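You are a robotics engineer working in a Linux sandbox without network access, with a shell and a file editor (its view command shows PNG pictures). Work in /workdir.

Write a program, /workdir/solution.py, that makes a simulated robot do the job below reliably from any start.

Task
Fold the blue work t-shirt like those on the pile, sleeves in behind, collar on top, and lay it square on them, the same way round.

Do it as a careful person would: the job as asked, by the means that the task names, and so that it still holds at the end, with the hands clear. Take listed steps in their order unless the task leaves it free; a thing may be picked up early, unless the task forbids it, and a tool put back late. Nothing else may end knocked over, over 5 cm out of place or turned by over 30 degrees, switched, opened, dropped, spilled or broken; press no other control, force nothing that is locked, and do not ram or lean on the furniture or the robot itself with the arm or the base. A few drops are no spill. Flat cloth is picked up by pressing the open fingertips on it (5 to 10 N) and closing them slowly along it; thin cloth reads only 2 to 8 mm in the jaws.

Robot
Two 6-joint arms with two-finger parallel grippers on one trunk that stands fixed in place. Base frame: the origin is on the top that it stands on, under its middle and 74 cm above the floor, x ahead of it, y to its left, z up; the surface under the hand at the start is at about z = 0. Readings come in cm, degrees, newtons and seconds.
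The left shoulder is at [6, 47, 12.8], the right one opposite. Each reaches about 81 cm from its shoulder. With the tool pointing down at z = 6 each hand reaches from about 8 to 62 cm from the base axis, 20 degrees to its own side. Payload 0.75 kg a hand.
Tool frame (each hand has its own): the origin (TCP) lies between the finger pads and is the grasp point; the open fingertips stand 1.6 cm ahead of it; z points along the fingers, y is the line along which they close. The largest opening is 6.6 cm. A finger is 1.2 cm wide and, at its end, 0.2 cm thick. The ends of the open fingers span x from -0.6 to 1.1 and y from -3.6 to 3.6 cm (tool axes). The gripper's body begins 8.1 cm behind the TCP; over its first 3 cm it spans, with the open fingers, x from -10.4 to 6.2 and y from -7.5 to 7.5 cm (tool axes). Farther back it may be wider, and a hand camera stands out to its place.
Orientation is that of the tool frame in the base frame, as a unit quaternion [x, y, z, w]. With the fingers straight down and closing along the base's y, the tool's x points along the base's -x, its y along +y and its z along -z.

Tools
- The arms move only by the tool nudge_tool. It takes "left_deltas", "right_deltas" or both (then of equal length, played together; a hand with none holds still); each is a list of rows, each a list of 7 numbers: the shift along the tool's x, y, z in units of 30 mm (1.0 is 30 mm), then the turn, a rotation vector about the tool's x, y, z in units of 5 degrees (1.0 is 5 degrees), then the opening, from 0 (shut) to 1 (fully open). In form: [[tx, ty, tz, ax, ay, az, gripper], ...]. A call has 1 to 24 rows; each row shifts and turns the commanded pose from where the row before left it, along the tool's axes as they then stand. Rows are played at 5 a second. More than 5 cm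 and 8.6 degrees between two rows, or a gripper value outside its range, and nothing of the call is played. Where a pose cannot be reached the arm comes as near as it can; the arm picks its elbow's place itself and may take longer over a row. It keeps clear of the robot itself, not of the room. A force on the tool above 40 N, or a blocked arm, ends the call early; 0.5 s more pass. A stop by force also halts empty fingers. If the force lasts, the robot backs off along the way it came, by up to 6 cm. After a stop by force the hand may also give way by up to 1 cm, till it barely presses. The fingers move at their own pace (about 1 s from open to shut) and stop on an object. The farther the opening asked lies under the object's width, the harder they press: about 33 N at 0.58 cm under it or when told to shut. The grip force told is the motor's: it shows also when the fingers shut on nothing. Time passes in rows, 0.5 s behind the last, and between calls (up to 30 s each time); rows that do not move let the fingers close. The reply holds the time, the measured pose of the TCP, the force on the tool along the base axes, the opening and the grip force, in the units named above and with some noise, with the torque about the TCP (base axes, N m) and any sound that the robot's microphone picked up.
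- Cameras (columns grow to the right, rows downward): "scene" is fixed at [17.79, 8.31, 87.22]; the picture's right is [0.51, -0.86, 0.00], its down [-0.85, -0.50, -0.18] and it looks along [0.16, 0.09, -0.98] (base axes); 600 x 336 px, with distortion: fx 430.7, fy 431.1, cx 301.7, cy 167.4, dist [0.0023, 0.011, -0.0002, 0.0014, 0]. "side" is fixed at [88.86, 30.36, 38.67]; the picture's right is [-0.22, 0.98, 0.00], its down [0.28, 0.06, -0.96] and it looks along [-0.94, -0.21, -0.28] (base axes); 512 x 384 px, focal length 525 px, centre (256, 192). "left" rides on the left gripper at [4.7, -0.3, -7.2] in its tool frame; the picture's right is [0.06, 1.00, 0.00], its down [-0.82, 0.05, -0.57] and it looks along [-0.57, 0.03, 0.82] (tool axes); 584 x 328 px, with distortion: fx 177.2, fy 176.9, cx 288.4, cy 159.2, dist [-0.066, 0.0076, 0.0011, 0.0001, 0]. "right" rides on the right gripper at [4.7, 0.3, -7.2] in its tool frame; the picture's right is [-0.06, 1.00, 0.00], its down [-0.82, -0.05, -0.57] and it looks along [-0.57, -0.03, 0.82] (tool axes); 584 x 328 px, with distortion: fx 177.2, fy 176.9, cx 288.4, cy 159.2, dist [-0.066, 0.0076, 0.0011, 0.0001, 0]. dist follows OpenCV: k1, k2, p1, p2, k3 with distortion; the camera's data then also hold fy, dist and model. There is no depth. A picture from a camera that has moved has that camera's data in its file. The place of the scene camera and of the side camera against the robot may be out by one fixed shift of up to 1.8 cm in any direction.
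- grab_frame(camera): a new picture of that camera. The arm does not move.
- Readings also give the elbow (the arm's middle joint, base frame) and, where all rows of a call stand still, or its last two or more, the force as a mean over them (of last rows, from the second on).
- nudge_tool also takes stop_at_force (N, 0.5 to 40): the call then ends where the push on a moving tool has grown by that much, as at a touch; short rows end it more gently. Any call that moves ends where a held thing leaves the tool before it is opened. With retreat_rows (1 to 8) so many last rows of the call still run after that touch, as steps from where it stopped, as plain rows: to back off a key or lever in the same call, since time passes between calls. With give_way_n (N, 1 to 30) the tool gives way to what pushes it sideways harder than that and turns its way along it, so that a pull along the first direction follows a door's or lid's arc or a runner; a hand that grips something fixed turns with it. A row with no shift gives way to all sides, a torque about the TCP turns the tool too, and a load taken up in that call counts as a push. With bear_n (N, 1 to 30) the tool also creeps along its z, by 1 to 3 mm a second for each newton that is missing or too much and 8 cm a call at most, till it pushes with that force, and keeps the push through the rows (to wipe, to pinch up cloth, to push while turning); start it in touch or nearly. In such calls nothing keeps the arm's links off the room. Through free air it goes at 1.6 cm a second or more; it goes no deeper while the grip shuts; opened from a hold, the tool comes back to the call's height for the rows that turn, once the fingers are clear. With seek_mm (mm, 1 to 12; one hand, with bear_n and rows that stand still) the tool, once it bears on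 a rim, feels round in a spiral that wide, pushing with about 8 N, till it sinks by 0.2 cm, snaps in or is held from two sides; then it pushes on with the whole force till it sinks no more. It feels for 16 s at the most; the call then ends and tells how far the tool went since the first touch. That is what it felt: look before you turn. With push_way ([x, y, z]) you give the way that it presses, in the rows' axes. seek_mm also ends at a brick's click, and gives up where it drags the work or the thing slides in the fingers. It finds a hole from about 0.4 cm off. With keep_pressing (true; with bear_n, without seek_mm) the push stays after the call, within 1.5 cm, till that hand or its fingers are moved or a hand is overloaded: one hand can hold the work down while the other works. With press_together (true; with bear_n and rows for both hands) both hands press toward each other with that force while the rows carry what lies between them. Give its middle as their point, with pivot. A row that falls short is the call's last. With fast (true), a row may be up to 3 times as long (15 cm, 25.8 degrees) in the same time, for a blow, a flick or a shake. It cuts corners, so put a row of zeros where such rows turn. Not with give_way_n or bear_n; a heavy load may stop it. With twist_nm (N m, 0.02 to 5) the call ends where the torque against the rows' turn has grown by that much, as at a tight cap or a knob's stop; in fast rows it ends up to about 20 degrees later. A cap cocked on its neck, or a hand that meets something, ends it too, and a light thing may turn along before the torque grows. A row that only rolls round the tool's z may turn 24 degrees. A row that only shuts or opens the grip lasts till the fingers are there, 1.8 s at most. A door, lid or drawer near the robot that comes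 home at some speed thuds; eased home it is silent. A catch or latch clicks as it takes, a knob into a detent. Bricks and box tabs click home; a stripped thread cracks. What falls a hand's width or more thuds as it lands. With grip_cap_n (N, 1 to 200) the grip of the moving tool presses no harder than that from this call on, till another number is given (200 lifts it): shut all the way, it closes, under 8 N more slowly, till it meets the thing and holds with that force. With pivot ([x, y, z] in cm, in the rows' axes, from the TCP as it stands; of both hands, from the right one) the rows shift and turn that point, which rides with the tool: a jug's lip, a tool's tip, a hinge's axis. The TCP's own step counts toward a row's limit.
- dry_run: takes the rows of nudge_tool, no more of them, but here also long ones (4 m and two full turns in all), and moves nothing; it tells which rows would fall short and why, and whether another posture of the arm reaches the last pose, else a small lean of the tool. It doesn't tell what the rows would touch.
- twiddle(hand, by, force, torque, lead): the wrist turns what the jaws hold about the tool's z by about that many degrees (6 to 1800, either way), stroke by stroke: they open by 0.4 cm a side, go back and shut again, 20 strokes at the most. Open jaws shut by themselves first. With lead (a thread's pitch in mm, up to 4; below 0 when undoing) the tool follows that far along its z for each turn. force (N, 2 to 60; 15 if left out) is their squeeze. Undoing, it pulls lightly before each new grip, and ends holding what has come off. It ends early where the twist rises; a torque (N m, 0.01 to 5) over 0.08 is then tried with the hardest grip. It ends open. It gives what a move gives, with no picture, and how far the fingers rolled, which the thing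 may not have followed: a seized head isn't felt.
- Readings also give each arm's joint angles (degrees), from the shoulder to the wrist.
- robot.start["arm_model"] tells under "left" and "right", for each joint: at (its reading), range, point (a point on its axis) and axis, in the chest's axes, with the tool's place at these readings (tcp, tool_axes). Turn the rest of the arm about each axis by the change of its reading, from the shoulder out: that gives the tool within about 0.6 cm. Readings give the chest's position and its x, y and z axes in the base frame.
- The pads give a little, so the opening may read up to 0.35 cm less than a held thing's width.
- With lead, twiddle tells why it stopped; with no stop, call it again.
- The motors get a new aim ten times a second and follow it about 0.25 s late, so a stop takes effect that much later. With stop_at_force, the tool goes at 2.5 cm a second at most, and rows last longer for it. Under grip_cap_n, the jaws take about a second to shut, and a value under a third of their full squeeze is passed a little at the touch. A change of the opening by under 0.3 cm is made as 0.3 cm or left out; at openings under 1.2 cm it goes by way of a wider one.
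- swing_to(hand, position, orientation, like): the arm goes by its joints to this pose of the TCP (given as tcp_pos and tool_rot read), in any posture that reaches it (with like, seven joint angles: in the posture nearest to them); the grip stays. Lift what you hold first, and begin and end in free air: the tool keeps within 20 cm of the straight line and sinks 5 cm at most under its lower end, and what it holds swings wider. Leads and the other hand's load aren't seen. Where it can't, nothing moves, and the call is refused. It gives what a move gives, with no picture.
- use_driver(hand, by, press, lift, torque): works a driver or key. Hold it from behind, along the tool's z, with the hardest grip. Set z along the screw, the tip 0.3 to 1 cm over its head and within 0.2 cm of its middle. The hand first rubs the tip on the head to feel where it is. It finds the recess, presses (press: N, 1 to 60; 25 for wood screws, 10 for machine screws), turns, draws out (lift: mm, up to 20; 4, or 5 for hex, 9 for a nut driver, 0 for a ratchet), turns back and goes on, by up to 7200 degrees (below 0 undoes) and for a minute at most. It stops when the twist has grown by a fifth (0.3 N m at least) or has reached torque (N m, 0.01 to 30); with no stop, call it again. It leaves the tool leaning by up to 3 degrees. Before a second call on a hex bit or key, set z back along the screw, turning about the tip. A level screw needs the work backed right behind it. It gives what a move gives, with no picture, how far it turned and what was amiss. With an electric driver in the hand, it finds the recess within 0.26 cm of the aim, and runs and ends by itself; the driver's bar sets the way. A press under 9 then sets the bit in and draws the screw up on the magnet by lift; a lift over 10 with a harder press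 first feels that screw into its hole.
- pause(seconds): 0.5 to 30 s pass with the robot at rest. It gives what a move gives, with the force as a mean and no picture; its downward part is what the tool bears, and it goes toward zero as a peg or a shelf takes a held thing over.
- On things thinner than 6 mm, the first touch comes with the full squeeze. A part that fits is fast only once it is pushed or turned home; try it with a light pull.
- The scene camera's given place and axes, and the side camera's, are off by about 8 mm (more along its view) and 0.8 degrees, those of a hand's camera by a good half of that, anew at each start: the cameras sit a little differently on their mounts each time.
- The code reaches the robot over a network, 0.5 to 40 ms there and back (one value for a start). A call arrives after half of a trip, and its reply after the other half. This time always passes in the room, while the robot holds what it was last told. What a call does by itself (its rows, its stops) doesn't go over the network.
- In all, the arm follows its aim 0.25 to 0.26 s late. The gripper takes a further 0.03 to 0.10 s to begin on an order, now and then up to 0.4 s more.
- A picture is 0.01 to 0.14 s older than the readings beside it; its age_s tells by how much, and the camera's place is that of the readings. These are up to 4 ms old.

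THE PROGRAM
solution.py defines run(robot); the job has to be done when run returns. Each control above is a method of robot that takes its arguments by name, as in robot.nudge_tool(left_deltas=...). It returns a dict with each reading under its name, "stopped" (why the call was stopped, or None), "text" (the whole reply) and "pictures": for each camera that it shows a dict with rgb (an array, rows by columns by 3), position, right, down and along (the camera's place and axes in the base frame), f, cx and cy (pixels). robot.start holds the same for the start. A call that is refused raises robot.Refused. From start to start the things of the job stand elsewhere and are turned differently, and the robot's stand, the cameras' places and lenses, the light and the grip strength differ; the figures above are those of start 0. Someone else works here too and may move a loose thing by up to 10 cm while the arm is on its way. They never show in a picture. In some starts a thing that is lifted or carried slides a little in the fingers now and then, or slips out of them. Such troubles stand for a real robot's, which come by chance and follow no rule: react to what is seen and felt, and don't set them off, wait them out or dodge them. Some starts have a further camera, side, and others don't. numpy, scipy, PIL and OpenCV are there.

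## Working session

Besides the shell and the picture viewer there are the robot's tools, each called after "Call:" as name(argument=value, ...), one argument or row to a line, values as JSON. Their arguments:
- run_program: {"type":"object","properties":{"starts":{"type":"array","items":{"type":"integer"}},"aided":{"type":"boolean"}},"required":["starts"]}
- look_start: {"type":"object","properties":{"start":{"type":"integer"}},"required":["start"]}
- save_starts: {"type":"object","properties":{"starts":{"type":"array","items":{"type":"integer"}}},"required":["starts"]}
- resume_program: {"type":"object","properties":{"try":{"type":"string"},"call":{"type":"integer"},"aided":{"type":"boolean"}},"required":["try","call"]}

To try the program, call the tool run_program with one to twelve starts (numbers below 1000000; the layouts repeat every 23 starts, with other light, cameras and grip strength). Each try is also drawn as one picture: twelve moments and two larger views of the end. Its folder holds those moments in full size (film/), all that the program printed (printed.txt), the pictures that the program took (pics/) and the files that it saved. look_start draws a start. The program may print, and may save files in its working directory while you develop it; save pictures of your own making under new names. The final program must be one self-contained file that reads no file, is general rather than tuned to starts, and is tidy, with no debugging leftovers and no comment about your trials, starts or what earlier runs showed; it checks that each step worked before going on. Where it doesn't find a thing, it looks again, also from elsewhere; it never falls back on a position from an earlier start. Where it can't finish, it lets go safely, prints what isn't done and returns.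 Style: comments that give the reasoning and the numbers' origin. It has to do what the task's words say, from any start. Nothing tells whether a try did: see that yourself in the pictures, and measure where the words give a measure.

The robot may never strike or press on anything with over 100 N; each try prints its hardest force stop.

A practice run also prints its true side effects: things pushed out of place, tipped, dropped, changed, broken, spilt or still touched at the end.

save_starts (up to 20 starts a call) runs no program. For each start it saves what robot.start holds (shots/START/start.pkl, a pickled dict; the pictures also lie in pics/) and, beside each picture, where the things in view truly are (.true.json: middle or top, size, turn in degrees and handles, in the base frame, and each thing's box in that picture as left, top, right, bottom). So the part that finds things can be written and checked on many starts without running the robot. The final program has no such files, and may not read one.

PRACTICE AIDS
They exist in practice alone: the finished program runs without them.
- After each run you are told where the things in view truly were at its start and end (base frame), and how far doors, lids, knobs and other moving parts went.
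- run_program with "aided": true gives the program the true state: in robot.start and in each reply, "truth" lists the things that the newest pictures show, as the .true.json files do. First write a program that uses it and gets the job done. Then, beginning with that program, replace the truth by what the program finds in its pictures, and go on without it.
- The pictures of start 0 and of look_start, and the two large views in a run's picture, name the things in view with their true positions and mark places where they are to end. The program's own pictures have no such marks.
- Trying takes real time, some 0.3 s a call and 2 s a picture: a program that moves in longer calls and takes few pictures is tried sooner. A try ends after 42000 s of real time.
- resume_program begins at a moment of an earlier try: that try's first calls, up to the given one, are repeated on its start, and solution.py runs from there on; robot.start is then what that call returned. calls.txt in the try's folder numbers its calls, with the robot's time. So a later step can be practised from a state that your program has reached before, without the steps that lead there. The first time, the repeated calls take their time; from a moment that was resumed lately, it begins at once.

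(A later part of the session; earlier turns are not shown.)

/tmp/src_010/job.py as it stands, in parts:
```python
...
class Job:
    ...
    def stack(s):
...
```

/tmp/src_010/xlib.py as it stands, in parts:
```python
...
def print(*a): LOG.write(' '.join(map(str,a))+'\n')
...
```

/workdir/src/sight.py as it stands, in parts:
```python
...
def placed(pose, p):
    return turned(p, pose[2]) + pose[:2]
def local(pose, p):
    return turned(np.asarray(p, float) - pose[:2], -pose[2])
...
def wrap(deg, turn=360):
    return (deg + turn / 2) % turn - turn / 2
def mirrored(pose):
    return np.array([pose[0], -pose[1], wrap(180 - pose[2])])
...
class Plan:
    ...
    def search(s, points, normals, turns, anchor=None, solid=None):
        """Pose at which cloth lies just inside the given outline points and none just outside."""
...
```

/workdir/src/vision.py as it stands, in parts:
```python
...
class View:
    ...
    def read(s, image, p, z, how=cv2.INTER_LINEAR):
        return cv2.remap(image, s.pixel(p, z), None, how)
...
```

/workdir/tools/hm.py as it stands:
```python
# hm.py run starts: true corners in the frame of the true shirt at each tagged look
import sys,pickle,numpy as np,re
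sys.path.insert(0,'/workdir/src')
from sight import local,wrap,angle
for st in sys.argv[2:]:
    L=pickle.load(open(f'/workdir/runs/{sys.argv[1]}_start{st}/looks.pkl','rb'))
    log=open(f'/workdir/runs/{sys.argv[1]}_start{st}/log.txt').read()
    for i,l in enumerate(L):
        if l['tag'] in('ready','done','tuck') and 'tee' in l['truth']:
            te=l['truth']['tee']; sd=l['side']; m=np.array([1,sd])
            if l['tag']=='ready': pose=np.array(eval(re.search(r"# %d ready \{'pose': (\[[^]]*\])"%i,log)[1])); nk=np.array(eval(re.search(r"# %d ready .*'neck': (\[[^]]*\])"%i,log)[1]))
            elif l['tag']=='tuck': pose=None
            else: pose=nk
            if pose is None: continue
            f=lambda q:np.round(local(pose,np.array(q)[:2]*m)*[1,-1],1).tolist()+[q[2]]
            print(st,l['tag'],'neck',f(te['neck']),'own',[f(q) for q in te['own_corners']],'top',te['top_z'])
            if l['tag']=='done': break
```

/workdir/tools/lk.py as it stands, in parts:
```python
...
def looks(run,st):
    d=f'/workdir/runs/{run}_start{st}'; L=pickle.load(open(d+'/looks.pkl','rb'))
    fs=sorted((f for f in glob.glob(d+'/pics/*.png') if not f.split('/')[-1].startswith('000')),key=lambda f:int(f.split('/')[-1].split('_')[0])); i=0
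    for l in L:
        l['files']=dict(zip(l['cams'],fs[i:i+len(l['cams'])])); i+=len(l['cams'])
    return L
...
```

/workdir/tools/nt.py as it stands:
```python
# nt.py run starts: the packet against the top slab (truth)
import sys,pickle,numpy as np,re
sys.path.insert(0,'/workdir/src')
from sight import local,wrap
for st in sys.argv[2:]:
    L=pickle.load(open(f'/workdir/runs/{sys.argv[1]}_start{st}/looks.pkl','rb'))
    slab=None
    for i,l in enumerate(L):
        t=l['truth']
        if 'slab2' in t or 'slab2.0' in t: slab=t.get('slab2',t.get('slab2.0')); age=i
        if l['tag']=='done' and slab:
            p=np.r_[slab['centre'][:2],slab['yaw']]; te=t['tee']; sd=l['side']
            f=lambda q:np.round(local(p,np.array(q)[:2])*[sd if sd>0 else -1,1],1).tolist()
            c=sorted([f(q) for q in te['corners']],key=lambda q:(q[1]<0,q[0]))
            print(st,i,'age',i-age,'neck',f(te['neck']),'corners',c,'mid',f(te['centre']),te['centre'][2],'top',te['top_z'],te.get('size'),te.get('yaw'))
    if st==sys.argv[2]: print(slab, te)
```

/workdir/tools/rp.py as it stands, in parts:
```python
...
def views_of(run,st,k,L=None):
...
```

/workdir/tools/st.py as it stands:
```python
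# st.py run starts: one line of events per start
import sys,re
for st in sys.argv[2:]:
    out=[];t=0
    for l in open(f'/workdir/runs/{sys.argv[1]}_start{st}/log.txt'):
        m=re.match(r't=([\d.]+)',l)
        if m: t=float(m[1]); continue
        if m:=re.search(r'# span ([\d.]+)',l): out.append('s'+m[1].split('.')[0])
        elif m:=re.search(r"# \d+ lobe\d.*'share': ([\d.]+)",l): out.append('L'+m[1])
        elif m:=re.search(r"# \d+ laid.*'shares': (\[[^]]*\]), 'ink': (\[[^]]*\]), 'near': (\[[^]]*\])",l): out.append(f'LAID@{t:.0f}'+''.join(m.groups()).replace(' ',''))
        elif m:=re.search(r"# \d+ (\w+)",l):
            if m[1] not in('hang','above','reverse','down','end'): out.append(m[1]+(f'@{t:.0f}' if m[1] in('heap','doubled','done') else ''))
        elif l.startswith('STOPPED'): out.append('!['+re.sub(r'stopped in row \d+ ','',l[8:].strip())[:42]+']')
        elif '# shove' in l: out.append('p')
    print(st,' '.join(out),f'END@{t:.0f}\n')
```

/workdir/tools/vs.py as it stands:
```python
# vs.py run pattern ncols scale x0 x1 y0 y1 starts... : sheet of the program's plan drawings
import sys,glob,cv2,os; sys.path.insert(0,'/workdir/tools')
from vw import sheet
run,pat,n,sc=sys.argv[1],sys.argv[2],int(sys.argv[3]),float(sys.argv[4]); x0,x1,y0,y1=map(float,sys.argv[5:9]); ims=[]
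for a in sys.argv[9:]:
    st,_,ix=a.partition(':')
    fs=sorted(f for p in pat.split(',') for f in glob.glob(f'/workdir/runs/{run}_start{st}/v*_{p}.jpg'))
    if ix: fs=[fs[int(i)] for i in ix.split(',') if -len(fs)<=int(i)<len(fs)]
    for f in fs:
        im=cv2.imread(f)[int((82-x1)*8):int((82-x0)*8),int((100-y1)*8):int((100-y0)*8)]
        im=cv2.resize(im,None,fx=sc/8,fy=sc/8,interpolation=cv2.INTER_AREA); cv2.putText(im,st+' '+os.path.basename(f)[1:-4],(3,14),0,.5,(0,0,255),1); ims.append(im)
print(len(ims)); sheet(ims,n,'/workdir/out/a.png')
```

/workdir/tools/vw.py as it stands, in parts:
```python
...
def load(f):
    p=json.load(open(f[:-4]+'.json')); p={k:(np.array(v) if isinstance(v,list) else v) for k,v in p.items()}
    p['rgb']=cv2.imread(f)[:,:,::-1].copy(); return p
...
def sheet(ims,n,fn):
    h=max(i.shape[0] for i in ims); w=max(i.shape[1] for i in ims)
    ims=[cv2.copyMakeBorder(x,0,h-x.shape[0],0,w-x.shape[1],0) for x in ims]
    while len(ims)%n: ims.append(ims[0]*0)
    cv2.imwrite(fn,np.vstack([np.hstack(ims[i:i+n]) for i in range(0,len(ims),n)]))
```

View /workdir/out/a.png

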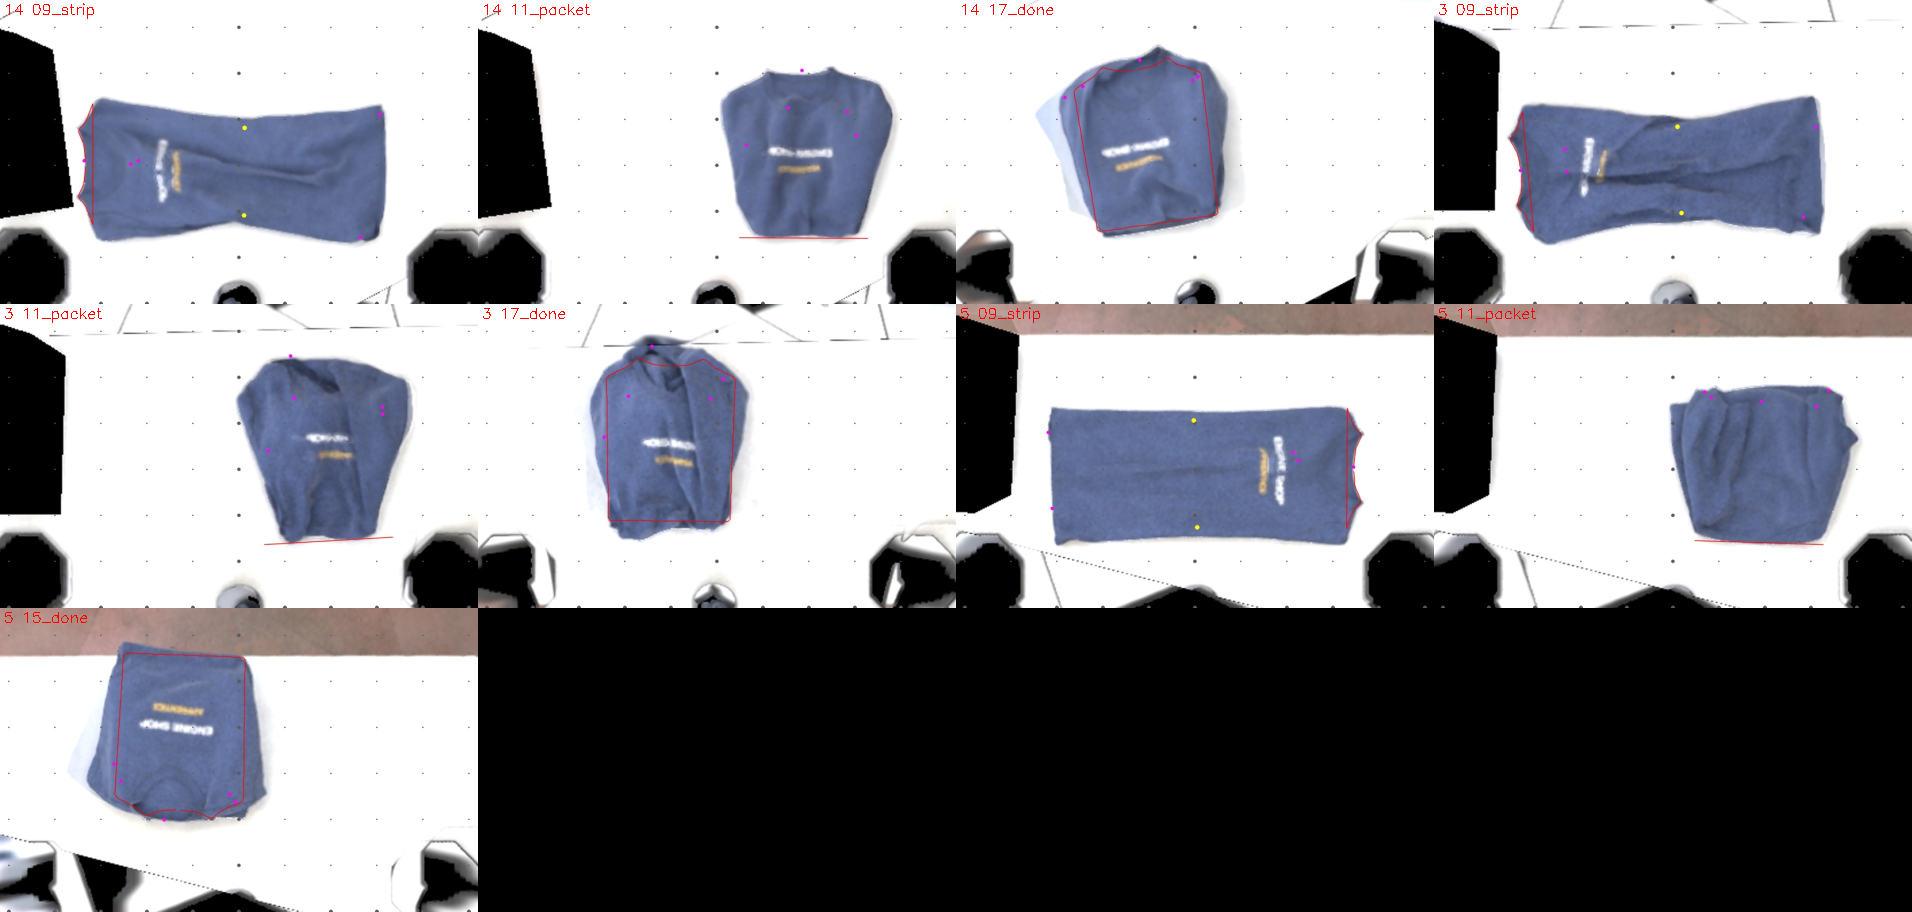

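```bash
cd /workdir && python3 tools/hm.py 022 3 7 8 0 12 10 9 | cut -c1-200; python3 tools/nt.py 022 3 7 8 0 12 10 9 2>&1| grep -v "^{" | cut -c1-220; python3 tools/nt.py 023 103 37 39 40 24 25 27 41 | grep -v "^{" | cut -c1-220; for s in 3 7 8 0 12 10 9; do echo $s $(grep -o "'length': [0-9.]*" runs/022_start$s/log.txt | head -2) $(grep -A3 " ready " runs/022_start$s/log.txt | grep -o " o[0-9.]*" | head -6); done;  for s in 103 37 39 40 24 25 27 41; do echo $s $(grep -o "'length': [0-9.]*" runs/023_start$s/log.txt | head -2) ; done
```

```text
3 ready neck [-0.1, -0.2, 0.3] own [[18.6, 14.1, 0.2], [-18.4, 12.3, 0.2], [-15.2, 13.1, 0.9], [26.7, 14.3, 0.1]] top 3.6
3 done neck [-0.4, 0.1, 6.1] own [[-3.1, 6.9, 6.2], [-7.5, 8.2, 6.4], [-13.0, 13.0, 6.9], [-1.7, 16.7, 6.0]] top 10.5
7 ready neck [0.7, 1.8, 0.2] own [[-20.0, 9.6, 0.3], [20.2, 17.8, 0.4], [25.9, 17.3, 0.1], [-26.3, 14.5, 0.5]] top 3.9
7 done neck [0.1, 1.9, 6.1] own [[-10.4, 7.5, 6.8], [-0.9, 14.2, 6.7], [-5.8, 18.7, 6.0], [-0.0, 13.7, 6.8]] top 11.8
8 ready neck [0.5, 1.8, 0.2] own [[-21.4, 9.5, 0.6], [23.0, 13.6, -1.6], [24.3, 15.2, -3.7], [-20.2, 12.6, 1.5]] top 3.7
8 done neck [0.9, 2.1, 6.1] own [[-7.9, 8.0, 7.1], [-2.4, 13.5, 7.8], [-4.9, 20.8, 6.0], [-0.4, 15.8, 7.1]] top 12.4
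0 ready neck [1.2, 2.5, 0.2] own [[-22.1, 20.9, 0.2], [16.1, 13.9, 0.2], [19.6, 13.9, 1.2], [-25.4, 17.2, 0.3]] top 3.1
0 done neck [0.8, 2.5, 6.1] own [[7.9, 36.4, 7.2], [-2.2, 23.9, 7.6], [-7.2, 19.8, 6.0], [-0.7, 14.3, 6.6]] top 11.2
12 ready neck [0.2, 1.5, 0.2] own [[21.1, 15.0, 0.2], [-20.4, 16.0, 0.2], [-25.9, 15.2, 0.1], [24.5, 13.2, 0.1]] top 3.0
12 done neck [-0.3, 3.1, 6.1] own [[0.0, 14.9, 6.7], [-3.7, 12.1, 7.4], [0.5, 15.6, 7.7], [-4.2, 19.6, 6.0]] top 10.5
10 ready neck [0.6, 1.4, 0.2] own [[-18.8, 12.9, 0.9], [22.0, 16.5, 0.2], [25.8, 15.6, 0.1], [-16.4, 13.1, 1.0]] top 3.7
10 done neck [-0.4, 2.6, 6.0] own [[6.0, 25.1, 7.9], [-4.1, 30.9, 6.1], [-4.8, 19.9, 6.0], [-0.5, 18.9, 7.4]] top 13.2
9 ready neck [0.6, 1.3, 0.2] own [[-18.3, 16.6, 0.2], [21.1, 18.6, 0.2], [27.5, 14.6, 0.1], [-14.4, 14.2, 0.3]] top 4.3
9 done neck [-0.1, 2.3, 6.1] own [[5.2, 32.7, 8.1], [0.9, 28.1, 6.3], [-5.3, 18.9, 6.0], [0.1, 17.2, 6.5]] top 11.7
3 14 age 0 neck [-0.5, 17.4] corners [[-14.2, 12.2], [10.0, 16.9], [-12.4, -18.8], [10.6, -17.9]] mid [-1.1, -2.1] 7.4 top 10.5 None None
3 21 age 3 neck [10.6, -2.3] corners [[-2.7, 3.7], [-23.0, -19.4], [-6.3, -35.2], [17.9, -11.2]] mid [-3.5, -15.8] 7.3 top 10.5 None None
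7 23 age 0 neck [-0.4, 15.6] corners [[-15.3, 13.3], [11.6, 15.6], [-14.3, -18.4], [13.0, -17.9]] mid [-1.2, -3.4] 7.3 top 11.8 None None
7 30 age 0 neck [-0.1, 15.4] corners [[-14.9, 14.0], [11.8, 15.5], [-13.8, -19.2], [13.2, -18.2]] mid [-1.0, -3.5] 7.2 top 11.6 None None
8 21 age 0 neck [0.5, 15.5] corners [[-15.3, 13.4], [11.4, 13.9], [-13.8, -17.7], [11.5, -17.5]] mid [-1.2, -4.0] 7.5 top 12.4 None None
8 25 age 2 neck [-26.0, 1.5] corners [[-19.6, 10.4], [-31.4, -13.5], [-3.2, -26.6], [8.6, -4.1]] mid [-9.5, -9.1] 7.5 top 12.2 None None
0 13 age 0 neck [0.3, 15.6] corners [[-15.0, 14.3], [11.4, 15.1], [-13.5, -20.5], [12.9, -23.8]] mid [0.3, -6.8] 7.3 top 11.2 None None
0 18 age 0 neck [0.6, 15.8] corners [[-14.6, 14.5], [11.7, 15.3], [-14.0, -20.1], [12.8, -23.9]] mid [0.7, -6.7] 7.3 top 11.1 None None
12 15 age 0 neck [-0.3, 14.4] corners [[-13.4, 15.0], [12.0, 14.1], [-13.5, -19.7], [12.8, -21.1]] mid [-0.1, -4.6] 7.3 top 10.5 None None
12 21 age 5 neck [5.7, -11.8] corners [[5.4, 1.2], [-29.4, -1.2], [-28.8, -27.4], [6.2, -24.1]] mid [-13.3, -13.3] 7.3 top 10.4 None None
10 23 age 0 neck [-1.6, 14.7] corners [[-9.2, 17.1], [11.2, 13.4], [-14.2, -19.9], [12.5, -22.1]] mid [-0.1, -7.3] 7.8 top 13.2 None None
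10 27 age 0 neck [-1.5, 14.7] corners [[-12.2, 14.1], [10.6, 14.1], [-12.9, -21.4], [12.3, -22.3]] mid [0.1, -7.4] 7.7 top 12.8 None None
9 26 age 0 neck [-0.1, 15.3] corners [[-12.8, 14.7], [12.1, 16.4], [-13.5, -19.2], [13.8, -23.7]] mid [0.6, -6.7] 7.4 top 11.7 None None
9 32 age 4 neck [-25.9, 4.5] corners [[-20.4, 15.4], [-32.0, -6.7], [-3.4, -25.0], [14.7, -4.6]] mid [-6.7, -6.6] 7.3 top 11.6 None None
103 22 age 0 neck [0.2, 14.7] corners [[-13.0, 14.3], [13.2, 14.2], [-13.0, -16.9], [15.4, -17.3]] mid [-0.3, -2.5] 7.2 top 11.5 None None
37 17 age 0 neck [1.0, 14.7] corners [[-14.6, 13.7], [9.0, 16.0], [-14.3, -16.5], [12.5, -16.6]] mid [-0.9, -3.1] 7.6 top 13.1 None None
39 18 age 0 neck [2.2, 14.4] corners [[-11.5, 14.9], [12.9, 14.2], [-13.9, -18.1], [14.6, -17.8]] mid [-0.2, -3.2] 7.3 top 11.7 None None
40 21 age 0 neck [0.7, 13.0] corners [[-13.4, 13.9], [11.0, 14.2], [-12.1, -17.7], [16.5, -15.9]] mid [0.6, -3.1] 7.4 top 11.4 None None
24 25 age 0 neck [4.5, 13.3] corners [[-13.6, 10.2], [11.8, 13.0], [-12.1, -19.6], [15.0, -18.5]] mid [1.0, -3.0] 7.6 top 11.7 None None
25 22 age 0 neck [-0.3, 13.5] corners [[-13.7, 9.3], [7.4, 16.4], [-13.4, -20.8], [17.9, -16.4]] mid [0.8, -3.5] 7.2 top 11.9 None None
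27 18 age 0 neck [2.4, 8.7] corners [[-14.9, 5.7], [11.1, 14.5], [-12.2, -20.4], [15.3, -17.6]] mid [-1.2, -3.7] 7.4 top 10.9 None None
41 24 age 0 neck [1.7, 9.4] corners [[-12.5, 8.9], [14.5, 9.7], [-12.3, -21.2], [12.9, -15.8]] mid [0.4, -3.2] 7.6 top 12.7 None None
3 'length': 35.77 'length': 35.86 o0.49 o0.64 o0.43 o0.62 o0.43 o0.62
7 'length': 37.91 'length': 37.8 o0.64 o0.72 o0.64 o0.72 o0.64 o0.72
8 'length': 36.31 'length': 36.15 o0.65 o0.73 o0.62 o0.65 o0.62 o0.65
0 'length': 38.85 'length': 38.77 o0.42 o0.58 o0.38 o0.58 o0.38 o0.58
12 'length': 38.61 'length': 38.65 o0.43 o0.39 o0.39 o0.35 o0.39 o0.35
10 'length': 36.69 'length': 36.47 o0.43 o0.72 o0.38 o0.7 o0.38 o0.7
9 'length': 37.84 'length': 37.64 o0.4 o0.83 o0.4 o0.77 o0.4 o0.77
103 'length': 36.32 'length': 36.28
37 'length': 36.29 'length': 36.25
39 'length': 37.97 'length': 37.97
40 'length': 37.0 'length': 36.9
24 'length': 37.01 'length': 36.83
25 'length': 38.61 'length': 38.55
27 'length': 36.26 'length': 36.28
41 'length': 39.55 'length': 39.43
```

```bash
cd /workdir && cat > tools/off.py <<'E'
import sys,glob,re,pickle,numpy as np
sys.path.insert(0,'/workdir/src')
from sight import local,wrap
R=[]
for d in sorted(glob.glob('/workdir/runs/02[0-3]_start*')):
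    try: L=pickle.load(open(d+'/looks.pkl','rb'))
    except Exception: continue
    m=re.search(r"# table .* pile (\[[^]]*\])",open(d+'/log.txt').read())
    t=[v for l in L[:2] for k,v in l['truth'].items() if k.startswith('slab2')]
    if m and t:
        p=np.array(eval(m[1])); R.append([*local(p,t[0]['centre'][:2]),wrap(t[0]['yaw']-p[2]),p[1]>0])
R=np.array(R)
for s in (0,1): print(s,(R[:,3]==s).sum(),R[R[:,3]==s].mean(0).round(2),R[R[:,3]==s].std(0).round(2))
E
python3 tools/off.py; ls shots | head -30 | tr '\n' ' '; python3 - <<'E'
import json,glob
f=sorted(glob.glob('/workdir/shots/*/pics/*scene*.true.json'))[0]
print(f); print(open(f).read()[:2500])
E
```

```text
0 3 [0.05 0.14 0.13 0.  ] [0.04 0.04 0.26 0.  ]
1 15 [ 0.2  -0.6   0.29  1.  ] [0.2  0.2  1.26 0.  ]
0 1 10 11 12 13 14 15 16 17 18 19 2 20 21 22 3 4 5 6 7 8 9 /workdir/shots/0/pics/000_scene.true.json
{"time_s": 0.0, "things": [{"name": "blue work t-shirt", "centre": [41.1, 7.0, 4.4], "corners": [[30.9, 13.9, 3.5], [37.7, -5.2, 0.9], [56.1, 4.4, 0.7], [48.7, 18.9, 0.8]], "top_z": 11.7, "own_corners": [[38.7, 0.5, 0.1], [48.7, 18.9, 0.8], [49.0, 8.7, 0.1], [46.2, 5.9, 0.1]], "lies_open": 0.14, "neck": [50.9, 9.6, 0.1], "box": [299, 85, 423, 202]}, {"name": "folded blue t-shirt", "centre": [36.8, 60.7, 4.9], "size": [28.6, 37.2, 2.0], "yaw": 93.0, "tilt": 0, "foot_top_z": [3.9, 5.9], "box": [44, -3, 218, 118]}, {"name": "folded blue t-shirt", "centre": [35.8, 59.5, 2.9], "size": [28.6, 37.2, 2.0], "yaw": 94.0, "tilt": 0, "foot_top_z": [1.6, 4.1], "box": [54, -3, 224, 123]}, {"name": "folded blue t-shirt", "centre": [36.2, 60.4, 0.9], "size": [28.6, 37.2, 2.0], "yaw": 92.0, "tilt": 0, "foot_top_z": [-0.4, 2.2], "box": [114, -3, 227, 121]}]}
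```

```bash
cd /workdir && cat tools/rp.py; ls runs/023_start39/pics | head -8; ls runs/022_start3 | head -5
```

```text
"""replay of a look: Plan from saved pictures"""
import sys,json; sys.path[:0]=['/workdir/tools','/workdir/src']
from lk import looks
from sight import *
def pic(f):
    d=json.load(open(f[:-4]+'.json')); d=d.get('camera',d) if isinstance(d.get('camera'),dict) else d
    d['rgb']=cv2.imread(f)[:,:,::-1]; return d
def views_of(run,st,k,L=None):
    L=L or looks(run,st); l0,l=L[0],L[k]
    V0=[View(pic(f),l0['side']) for f in l0['files'].values()]
    register(V0,np.array([SCENE_SPREAD]+[HAND_SPREAD]*(len(V0)-1)))
    sc=V0[0]
    if l0['side']!=l['side']: sc.mirror()
    V=[View(pic(f),l['side']) for c,f in l['files'].items() if c!='side']
    V[0].pos,V[0].axes=sc.pos,sc.axes
    if len(V)>1: register(V[1:],np.array([HAND_SPREAD]*(len(V)-1)),l['table'])
    return V,l
def plan_of(run,st,k,L=None,**kw):
    V,l=views_of(run,st,k,L); kw.setdefault('pile',l['pile'])
    return Plan(V,l['table'],**kw),l
000_left.json
000_left.png
000_right.json
000_right.png
000_scene.json
000_scene.png
000_side.json
000_side.png
calls.txt
film.png
log.txt
looks.pkl
printed.txt
```

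```bash
cd /workdir && cat > tools/slab.py <<'E'
import sys; sys.path[:0]=['/workdir/tools','/workdir/src']
from rp import *
from vw import sheet
g=np.stack(np.meshgrid(np.arange(22,-22,-.1),np.arange(-18,18,.1),indexing='ij')[::-1],-1)
ims=[]
for st in (24,25,27,37,39,40,41,103):
    L=looks('023',st)
    k=[i for i,l in enumerate(L) if l['tag']=='ready'][0]
    V,l=views_of('023',st,k,L); t=l['truth'].get('slab2',l['truth'].get('slab2.0'))
    if t is None: continue
    pose=np.r_[t['centre'][:2],t['yaw']]
    if l['side']<0: pose=mirrored(pose)
    for v in V[:2]:
        im=v.read(v.rgb,placed(pose,g),5.8); im=np.clip(im*500,0,255).astype(np.uint8)[:,:,::-1].copy()
        cv2.rectangle(im,(180-143,220-186),(180+143,220+186),(0,0,255),1); cv2.putText(im,str(st),(3,14),0,.5,(0,0,255),1); ims.append(im)
sheet(ims[:12],6,'/workdir/out/a.png')
E
python3 tools/slab.py
```

```text
(no output)
```

View /workdir/out/a.png

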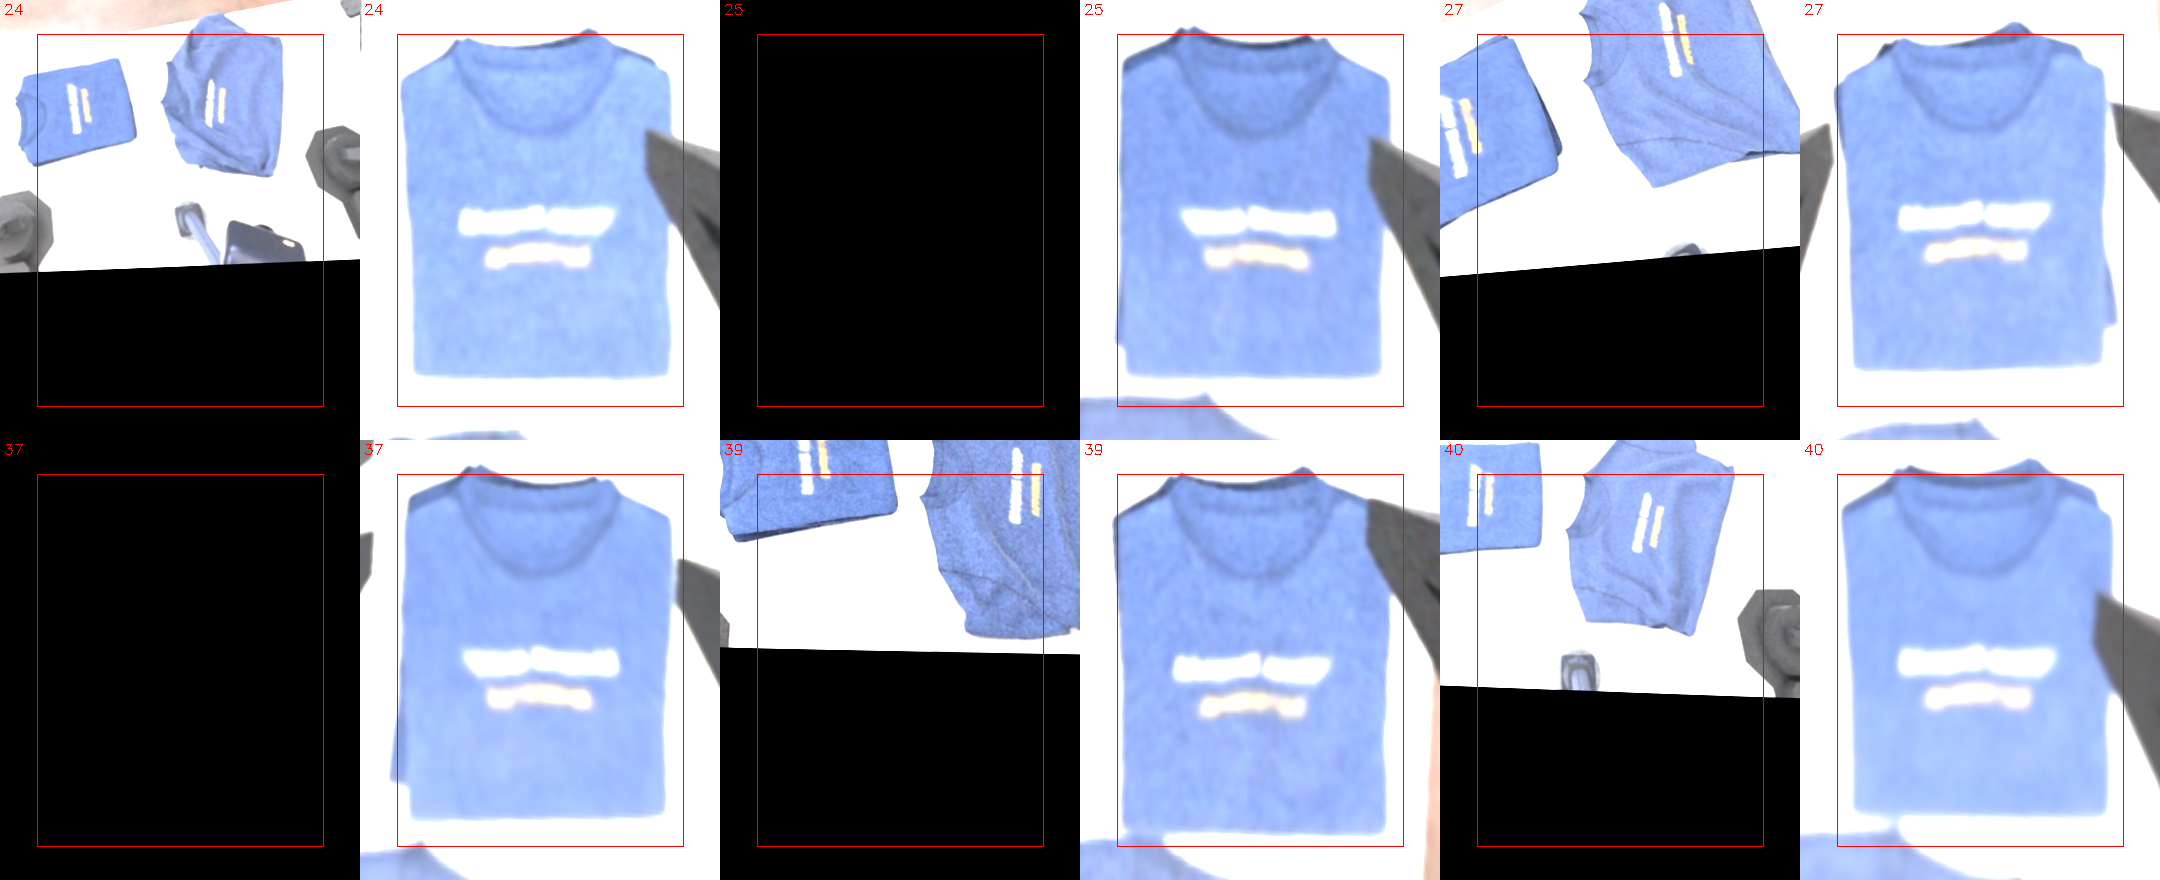

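```bash
cd /workdir && python3 tools/st.py 023 24 25 27 28 29 103 36 37 107 39 40 41
```

```text
24 p heap@19 tail s70 L0.0 L0.0 sleeve tail s75 L1.86 L0.0 s63 LAID@126[1.0,1.0][1.94,-16.52][-17.9,-21.3] tail s74 L0.0 L0.0 sleeve tail s75 L1.87 L0.0 tail s75 L1.61 L0.0 s59 LAID@276[1.0,0.94][-3.63,-14.52][-20.7,-22.4] tuck doubled@296 p p p doubled@328 ready done@364 ![flaw the collar is not over the one below] p p p p final END@405

25 p p heap@29 tail s74 L1.95 L0.0 tail s73 L0.0 L0.0 sleeve tail s75 L0.0 L1.9 tail s75 L1.76 L0.0 s63 LAID@226[1.0,1.0][0.89,-17.72][-20.1,-22.6] tuck doubled@253 p p p doubled@283 ready done@317 ![flaw the collar is not over the one below] p p final END@340

27 heap@4 tail s65 tail s68 L0.0 L0.0 sleeve tail s76 L1.88 L0.0 s64 LAID@126[0.98,1.0][-1.15,-17.54][-22.3,-23.3] tuck doubled@144 p p p p doubled@185 ready done@215 p p p p final END@257

28 p p heap@27 ![the pinch is empty] heap@54 tail s65 tail s68 L0.0 L0.0 sleeve tail ![(left hand): the held thing left the tool;] tail s75 L0.0 L1.72 tail s75 L1.77 L0.0 tail s74 L1.95 L0.0 tail s75 L1.82 L0.0 tail s75 L1.68 L0.0 ![the shirt has not come to lie flat in time] END@331

29 heap@4 tail s74 L0.0 L0.0 sleeve tail s75 L0.0 L1.85 s63 LAID@115[1.0,0.65][5.5,-16.05][-19.2,-22.8] ![(right hand): the force on the tool passed] tail s75 L0.0 L0.0 sleeve tail s76 L1.81 L0.0 tail s75 L1.71 L0.0 s59 LAID@266[0.67,1.0][-2.96,-17.94][-18.7,-20.2] heap@266 tail s74 L0.0 L1.59 tail s69 L0.0 L0.0 sleeve ![the shirt has not come to lie flat in time] END@350

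103 p p heap@26 tail s74 L0.0 L0.0 sleeve tail tail s46 tail tail s51 tail s74 L0.0 L1.76 s59 LAID@183[1.0,1.0][-0.25,-17.86][-19.0,-19.1] tuck doubled@207 p p p doubled@240 ready done@269 p p final END@292

36 p p heap@28 tail s74 L0.0 L0.0 sleeve tail s75 L0.0 L0.0 sleeve tail s73 L0.0 L0.0 sleeve tail s75 L0.0 L0.0 sleeve tail tail s60 tail s74 L0.0 L0.0 sleeve ![(left hand): the held thing left the tool;] heap@283 tail tail s63 tail ![the shirt has slipped out] END@340

37 p p p heap@38 tail s74 L1.77 L0.0 s51 LAID@98[1.0,1.0][-0.35,-18.15][-19.2,-19.8] tuck doubled@118 p p p p doubled@157 ready done@182 ![flaw the shirt sticks out over the pile] p p p p final END@222

107 p p heap@28 tail s74 L1.86 L0.0 tail s74 L1.82 L0.0 s59 LAID@123[0.96,0.96][-1.47,-19.9][-17.8,-16.5] tail s74 L0.0 L0.0 sleeve tail s68 L0.0 L0.0 sleeve tail s75 L1.91 L0.0 s62 ![a row fell short] tail s75 L1.96 L0.0 s63 ![a row fell short] tail s75 L1.87 L0.0 s63 ![a row fell short] END@375

39 heap@4 tail s73 L0.0 L0.0 sleeve tail s75 L0.0 L1.86 s62 LAID@114[0.98,1.0][-1.49,-16.54][-22.2,-23.9] tuck doubled@138 p p p ![push (left hand): the force on the tool pa] p p doubled@189 ready done@217 p p p p final END@260

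40 p p heap@25 tail s75 L0.0 L0.0 sleeve tail s75 L1.82 L0.0 tail s75 L1.91 L0.0 s62 LAID@162[1.0,1.0][-0.94,-16.5][-21.1,-23.4] tuck doubled@186 p p p p doubled@224 ready done@253 p p p p final END@294

41 p p heap@26 tail s75 L1.9 L0.0 tail s75 L0.0 L0.0 sleeve tail tail s51 tail s74 L0.0 L1.91 s62 ![(left hand): the arm was blocked (hand on ] LAID@193[0.68,0.76][][-19.1,-20.2] LAID@193[1.0,0.99][2.5,-16.59][-19.0,-21.6] tuck ![the side seams are out of reach] LAID@197[0.68,0.73][][-19.2,-20.2] LAID@197[1.0,0.99][2.49,-16.58][-19.0,-21.6] tuck ![the side seams are out of reach] LAID@200[0.68,0.76][][-19.2,-20.2] LAID@200[1.0,0.99][2.47,-16.6][-19.0,-21.6] tuck doubled@228 p p p doubled@260 ready done@297 ![flaw the chest is not on top] p p ![push (left hand): the force on the tool pa] final END@321
```

```bash
cd /workdir && grep -B4 "fell short" runs/023_start107/log.txt | grep -v truth | cut -c1-330 | head -14; echo; grep -B4 "blocked" runs/023_start41/log.txt | grep -v truth | cut -c1-300 | head -12; grep -B2 "seams are" runs/023_start41/log.txt | cut -c1-250 | head -4; echo; grep -B4 "STOPPED" runs/023_start29/log.txt | grep -v truth | cut -c1-300 | head -24
```

```text
  # span 62.6
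t=261.6 w=4221 n=7 P[66.0, 27.8, 52.0, -32.0] t90 e[-0.2, -0.9, -0.8] F[-19.0, 4.0, -12.0] o0.45 N[66.0, -33.8, 52.0, 25.4] t88 e[-0.2, 0.9, -0.4] F[-16.0, -2.0, -11.0] o0.32
t=266.0 w=4271 n=19 P[13.5, 27.8, 2.2, -32.0] t0 e[0.7, -0.1, -0.1] F[4.0, -11.0, 0.0] o0.45 N[10.5, -33.8, 2.2, 25.4] t0 e[2.2, 0.2, 0.6] F[5.0, 8.0, 1.0] o0.32
    >> ["right hand out of reach, approached as far as the arm can: row 19 (row 19: the arm would meet the robot's body; short by 2.1 cm and 0.0 degrees)"]
STOPPED a row fell short 
--
  # span 63.0
t=314.2 w=4830 n=7 P[66.0, 28.0, 52.0, -32.0] t90 e[0.2, -0.4, -1.5] F[-19.0, 4.0, -12.0] o0.42 N[66.0, -34.0, 52.0, 25.4] t88 e[0.1, 1.0, -1.0] F[-16.0, -2.0, -11.0] o0.32
t=318.4 w=4872 n=19 P[13.5, 28.0, 2.2, -32.0] t0 e[2.5, 0.1, 0.3] F[5.0, -10.0, -1.0] o0.42 N[10.5, -34.0, 2.2, 25.4] t0 e[3.0, 0.2, 0.7] F[5.0, 7.0, 1.0] o0.32
    >> ["right hand out of reach, approached as far as the arm can: row 18 (row 18: the arm would meet the robot's body; short by 0.4 cm and 0.0 degrees)"]
STOPPED a row fell short 
--
  # span 63.1
t=370.9 w=5432 n=7 P[66.0, 28.1, 52.0, -32.0] t90 e[-0.0, -0.3, -1.1] F[-18.0, 3.0, -12.0] o0.35 N[66.0, -34.1, 52.0, 25.4] t87 e[-0.1, 1.1, -1.6] F[-16.0, -3.0, -10.0] o0.32

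  # span 62.9
t=180.9 w=3168 n=7 P[66.0, 34.0, 52.0, -25.4] t88 e[0.1, -0.7, -0.6] F[-18.0, 2.0, -14.0] o0.37 N[66.0, -28.0, 52.0, 32.0] t90 e[0.1, 0.6, -0.4] F[-18.0, -4.0, -13.0] o0.38
t=185.3 w=3243 n=19 P[13.5, 34.0, 2.2, -25.4] t0 e[0.5, -0.3, 0.3] F[4.0, -10.0, 2.0] o0.37 N[10.5, -28.0, 2.2, 32.0] t0 e[0.7, 0.4, 0.1] F[3.0, 14.0, 0.0] o0.4
t=186.6 w=3260 n=7 P[13.5, 34.0, 14.2, -25.4] t0 e[0.2, -0.0, -11.7] F[-1.0, 0.0, -1.0] o2.89 N[10.5, -28.0, 14.2, 32.0] t0 e[0.5, -0.0, -12.0] F[1.0, -0.0, 2.0] o3.0
    >> ["stopped in row 4 (left hand): the arm was blocked (hand on the robot's body); the commanded pose is now the measured one"]
STOPPED stopped in row 4 (left hand): the arm was blocked (hand on the robot's body); the commanded pose is now the measured one 
  # ink 25.8125 7
  # 13 tuck {} area 2864 dots [[12.3, 3.2], [52.0, 5.1]]
STOPPED the side seams are out of reach 
--

  # 7 laid {'hem': [22.03, 36.04, 9.26], 'top': [24.82, 34.85, 7.74], 'shares': [1.0, 0.65], 'ink': [5.5, -16.05], 'near': [-19.2, -22.8]} area 2631 dots []
  # ink 10.125 7
t=118.9 w=2233 n=16 N[9.9, -29.3, 1.1, 54.3] t18 e[-0.3, 0.5, 0.8] F[-1.0, 1.0, 2.0] o0.7
    >> ['stopped in row 13 (right hand): the force on the tool passed its limit at 42 N (the readings are from after the stop); the commanded pose is now the measured one']
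STOPPED stopped in row 13 (right hand): the force on the tool passed its limit at 42 N (the readings are from after the stop); the commanded pose is now the measured one 
--
  # 21 sleeve {} area 1007 dots [[31.2, 1.4]]
t=346.2 w=5308 n=18 P[31.2, 1.4, 1.1, -18.2] t15 e[0.2, 0.1, 0.7] F[-3.0, 9.0, 7.0] o0.38
t=348.2 w=5327 n=7 P[42.4, 18.7, 17.0, -39.8] t0 e[-0.1, -0.1, -1.4] F[1.0, -0.0, -5.0] o2.99
t=349.5 w=5339 n=4 N[31.2, -1.4, 25.0, 18.2] t18 e[0.0, -0.1, -1.6] F[0.0, 0.0, -6.0] o0.35
STOPPED the shirt has not come to lie flat in time 
```

```bash
cd /workdir && grep -E "# ink|lobe" runs/023_start28/log.txt | cut -c1-210 | tail -32; ls runs/023_start28/v*; python3 tools/vs.py 023 lobe1,lobe2 4 4.6 0 75 -52 52 28 36
```

```text
  # ink 0.0 2.5
  # 7 lobe1 {'pose': [55.37, 39.54, 35.32], 'share': 0.0, 'back': 1.0, 'collar': 0.5, 'shoulder': 0.46, 'd': 8.47} area 783 dots [[42.2, 16.6]]
  # ink 0.0 2.8
  # 7 lobe2 {'pose': [58.42, 26.59, 33.04], 'share': 0.0, 'back': 1.0, 'collar': 0.4, 'shoulder': 0.12, 'd': 8.4} area 783 dots [[47.9, 11.3]]
  # ink 0.0 6.0
  # 11 lobe1 {'pose': [42.54, 10.67, 36.45], 'share': 0.0, 'back': 1.0, 'collar': 0.7, 'shoulder': 0.17, 'd': 9.84} area 1460 dots [[29.8, -12.5]]
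  # ink 0.0 6.0
  # 11 lobe2 {'pose': [37.3, 29.73, 45.19], 'share': 1.72, 'back': 1.0, 'collar': 0.8, 'shoulder': 0.92, 'd': 1.32} area 1460 dots [[26.5, -4.6]]
  # ink 1.0 6.0
  # 13 lobe1 {'pose': [39.23, 28.83, 47.13], 'share': 1.77, 'back': 1.0, 'collar': 0.85, 'shoulder': 0.92, 'd': 4.62} area 1364 dots [[29.6, -5.9]]
  # ink 0.0 6.0
  # 13 lobe2 {'pose': [45.35, 14.91, 35.53], 'share': 0.0, 'back': 1.0, 'collar': 0.75, 'shoulder': 0.17, 'd': 5.81} area 1364 dots [[32.3, -8.1]]
  # ink 0.0 6.0
  # 15 lobe1 {'pose': [37.51, 27.4, 48.28], 'share': 1.95, 'back': 1.0, 'collar': 0.95, 'shoulder': 1.0, 'd': 4.19} area 1368 dots [[28.6, -7.5]]
  # ink 0.0 6.0
  # 15 lobe2 {'pose': [40.25, 16.57, 43.55], 'share': 0.0, 'back': 1.0, 'collar': 0.25, 'shoulder': 0.21, 'd': 2.37} area 1368 dots [[30.5, -8.0]]
  # ink 0.9375 6.0
  # 17 lobe1 {'pose': [39.62, 29.44, 46.49], 'share': 1.82, 'back': 1.0, 'collar': 0.9, 'shoulder': 0.92, 'd': 4.59} area 1340 dots [[29.6, -5.2]]
  # ink 0.0 6.0
  # 17 lobe2 {'pose': [45.85, 14.3, 34.27], 'share': 0.0, 'back': 1.0, 'collar': 0.75, 'shoulder': 0.17, 'd': 6.84} area 1340 dots [[32.3, -8.4]]
  # ink 0.0 6.0
  # 19 lobe1 {'pose': [38.77, 31.02, 43.8], 'share': 1.68, 'back': 1.0, 'collar': 0.85, 'shoulder': 0.83, 'd': 1.46} area 1446 dots [[27.1, -3.1]]
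  # ink 0.0 6.0
  # 19 lobe2 {'pose': [43.75, 12.98, 34.02], 'share': 0.0, 'back': 1.0, 'collar': 0.65, 'shoulder': 0.17, 'd': 9.43} area 1446 dots [[30.1, -9.7]]
runs/023_start28/v03_heap.jpg
runs/023_start28/v04_heap.jpg
runs/023_start28/v05_tail.jpg
runs/023_start28/v06_tail.jpg
runs/023_start28/v07_lobe1.jpg
runs/023_start28/v07_lobe2.jpg
runs/023_start28/v08_sleeve.jpg
runs/023_start28/v09_tail.jpg
runs/023_start28/v10_tail.jpg
runs/023_start28/v11_lobe1.jpg
runs/023_start28/v11_lobe2.jpg
runs/023_start28/v12_tail.jpg
runs/023_start28/v13_lobe1.jpg
runs/023_start28/v13_lobe2.jpg
runs/023_start28/v14_tail.jpg
runs/023_start28/v15_lobe1.jpg
runs/023_start28/v15_lobe2.jpg
runs/023_start28/v16_tail.jpg
runs/023_start28/v17_lobe1.jpg
runs/023_start28/v17_lobe2.jpg
runs/023_start28/v18_tail.jpg
runs/023_start28/v19_lobe1.jpg
runs/023_start28/v19_lobe2.jpg
22
```

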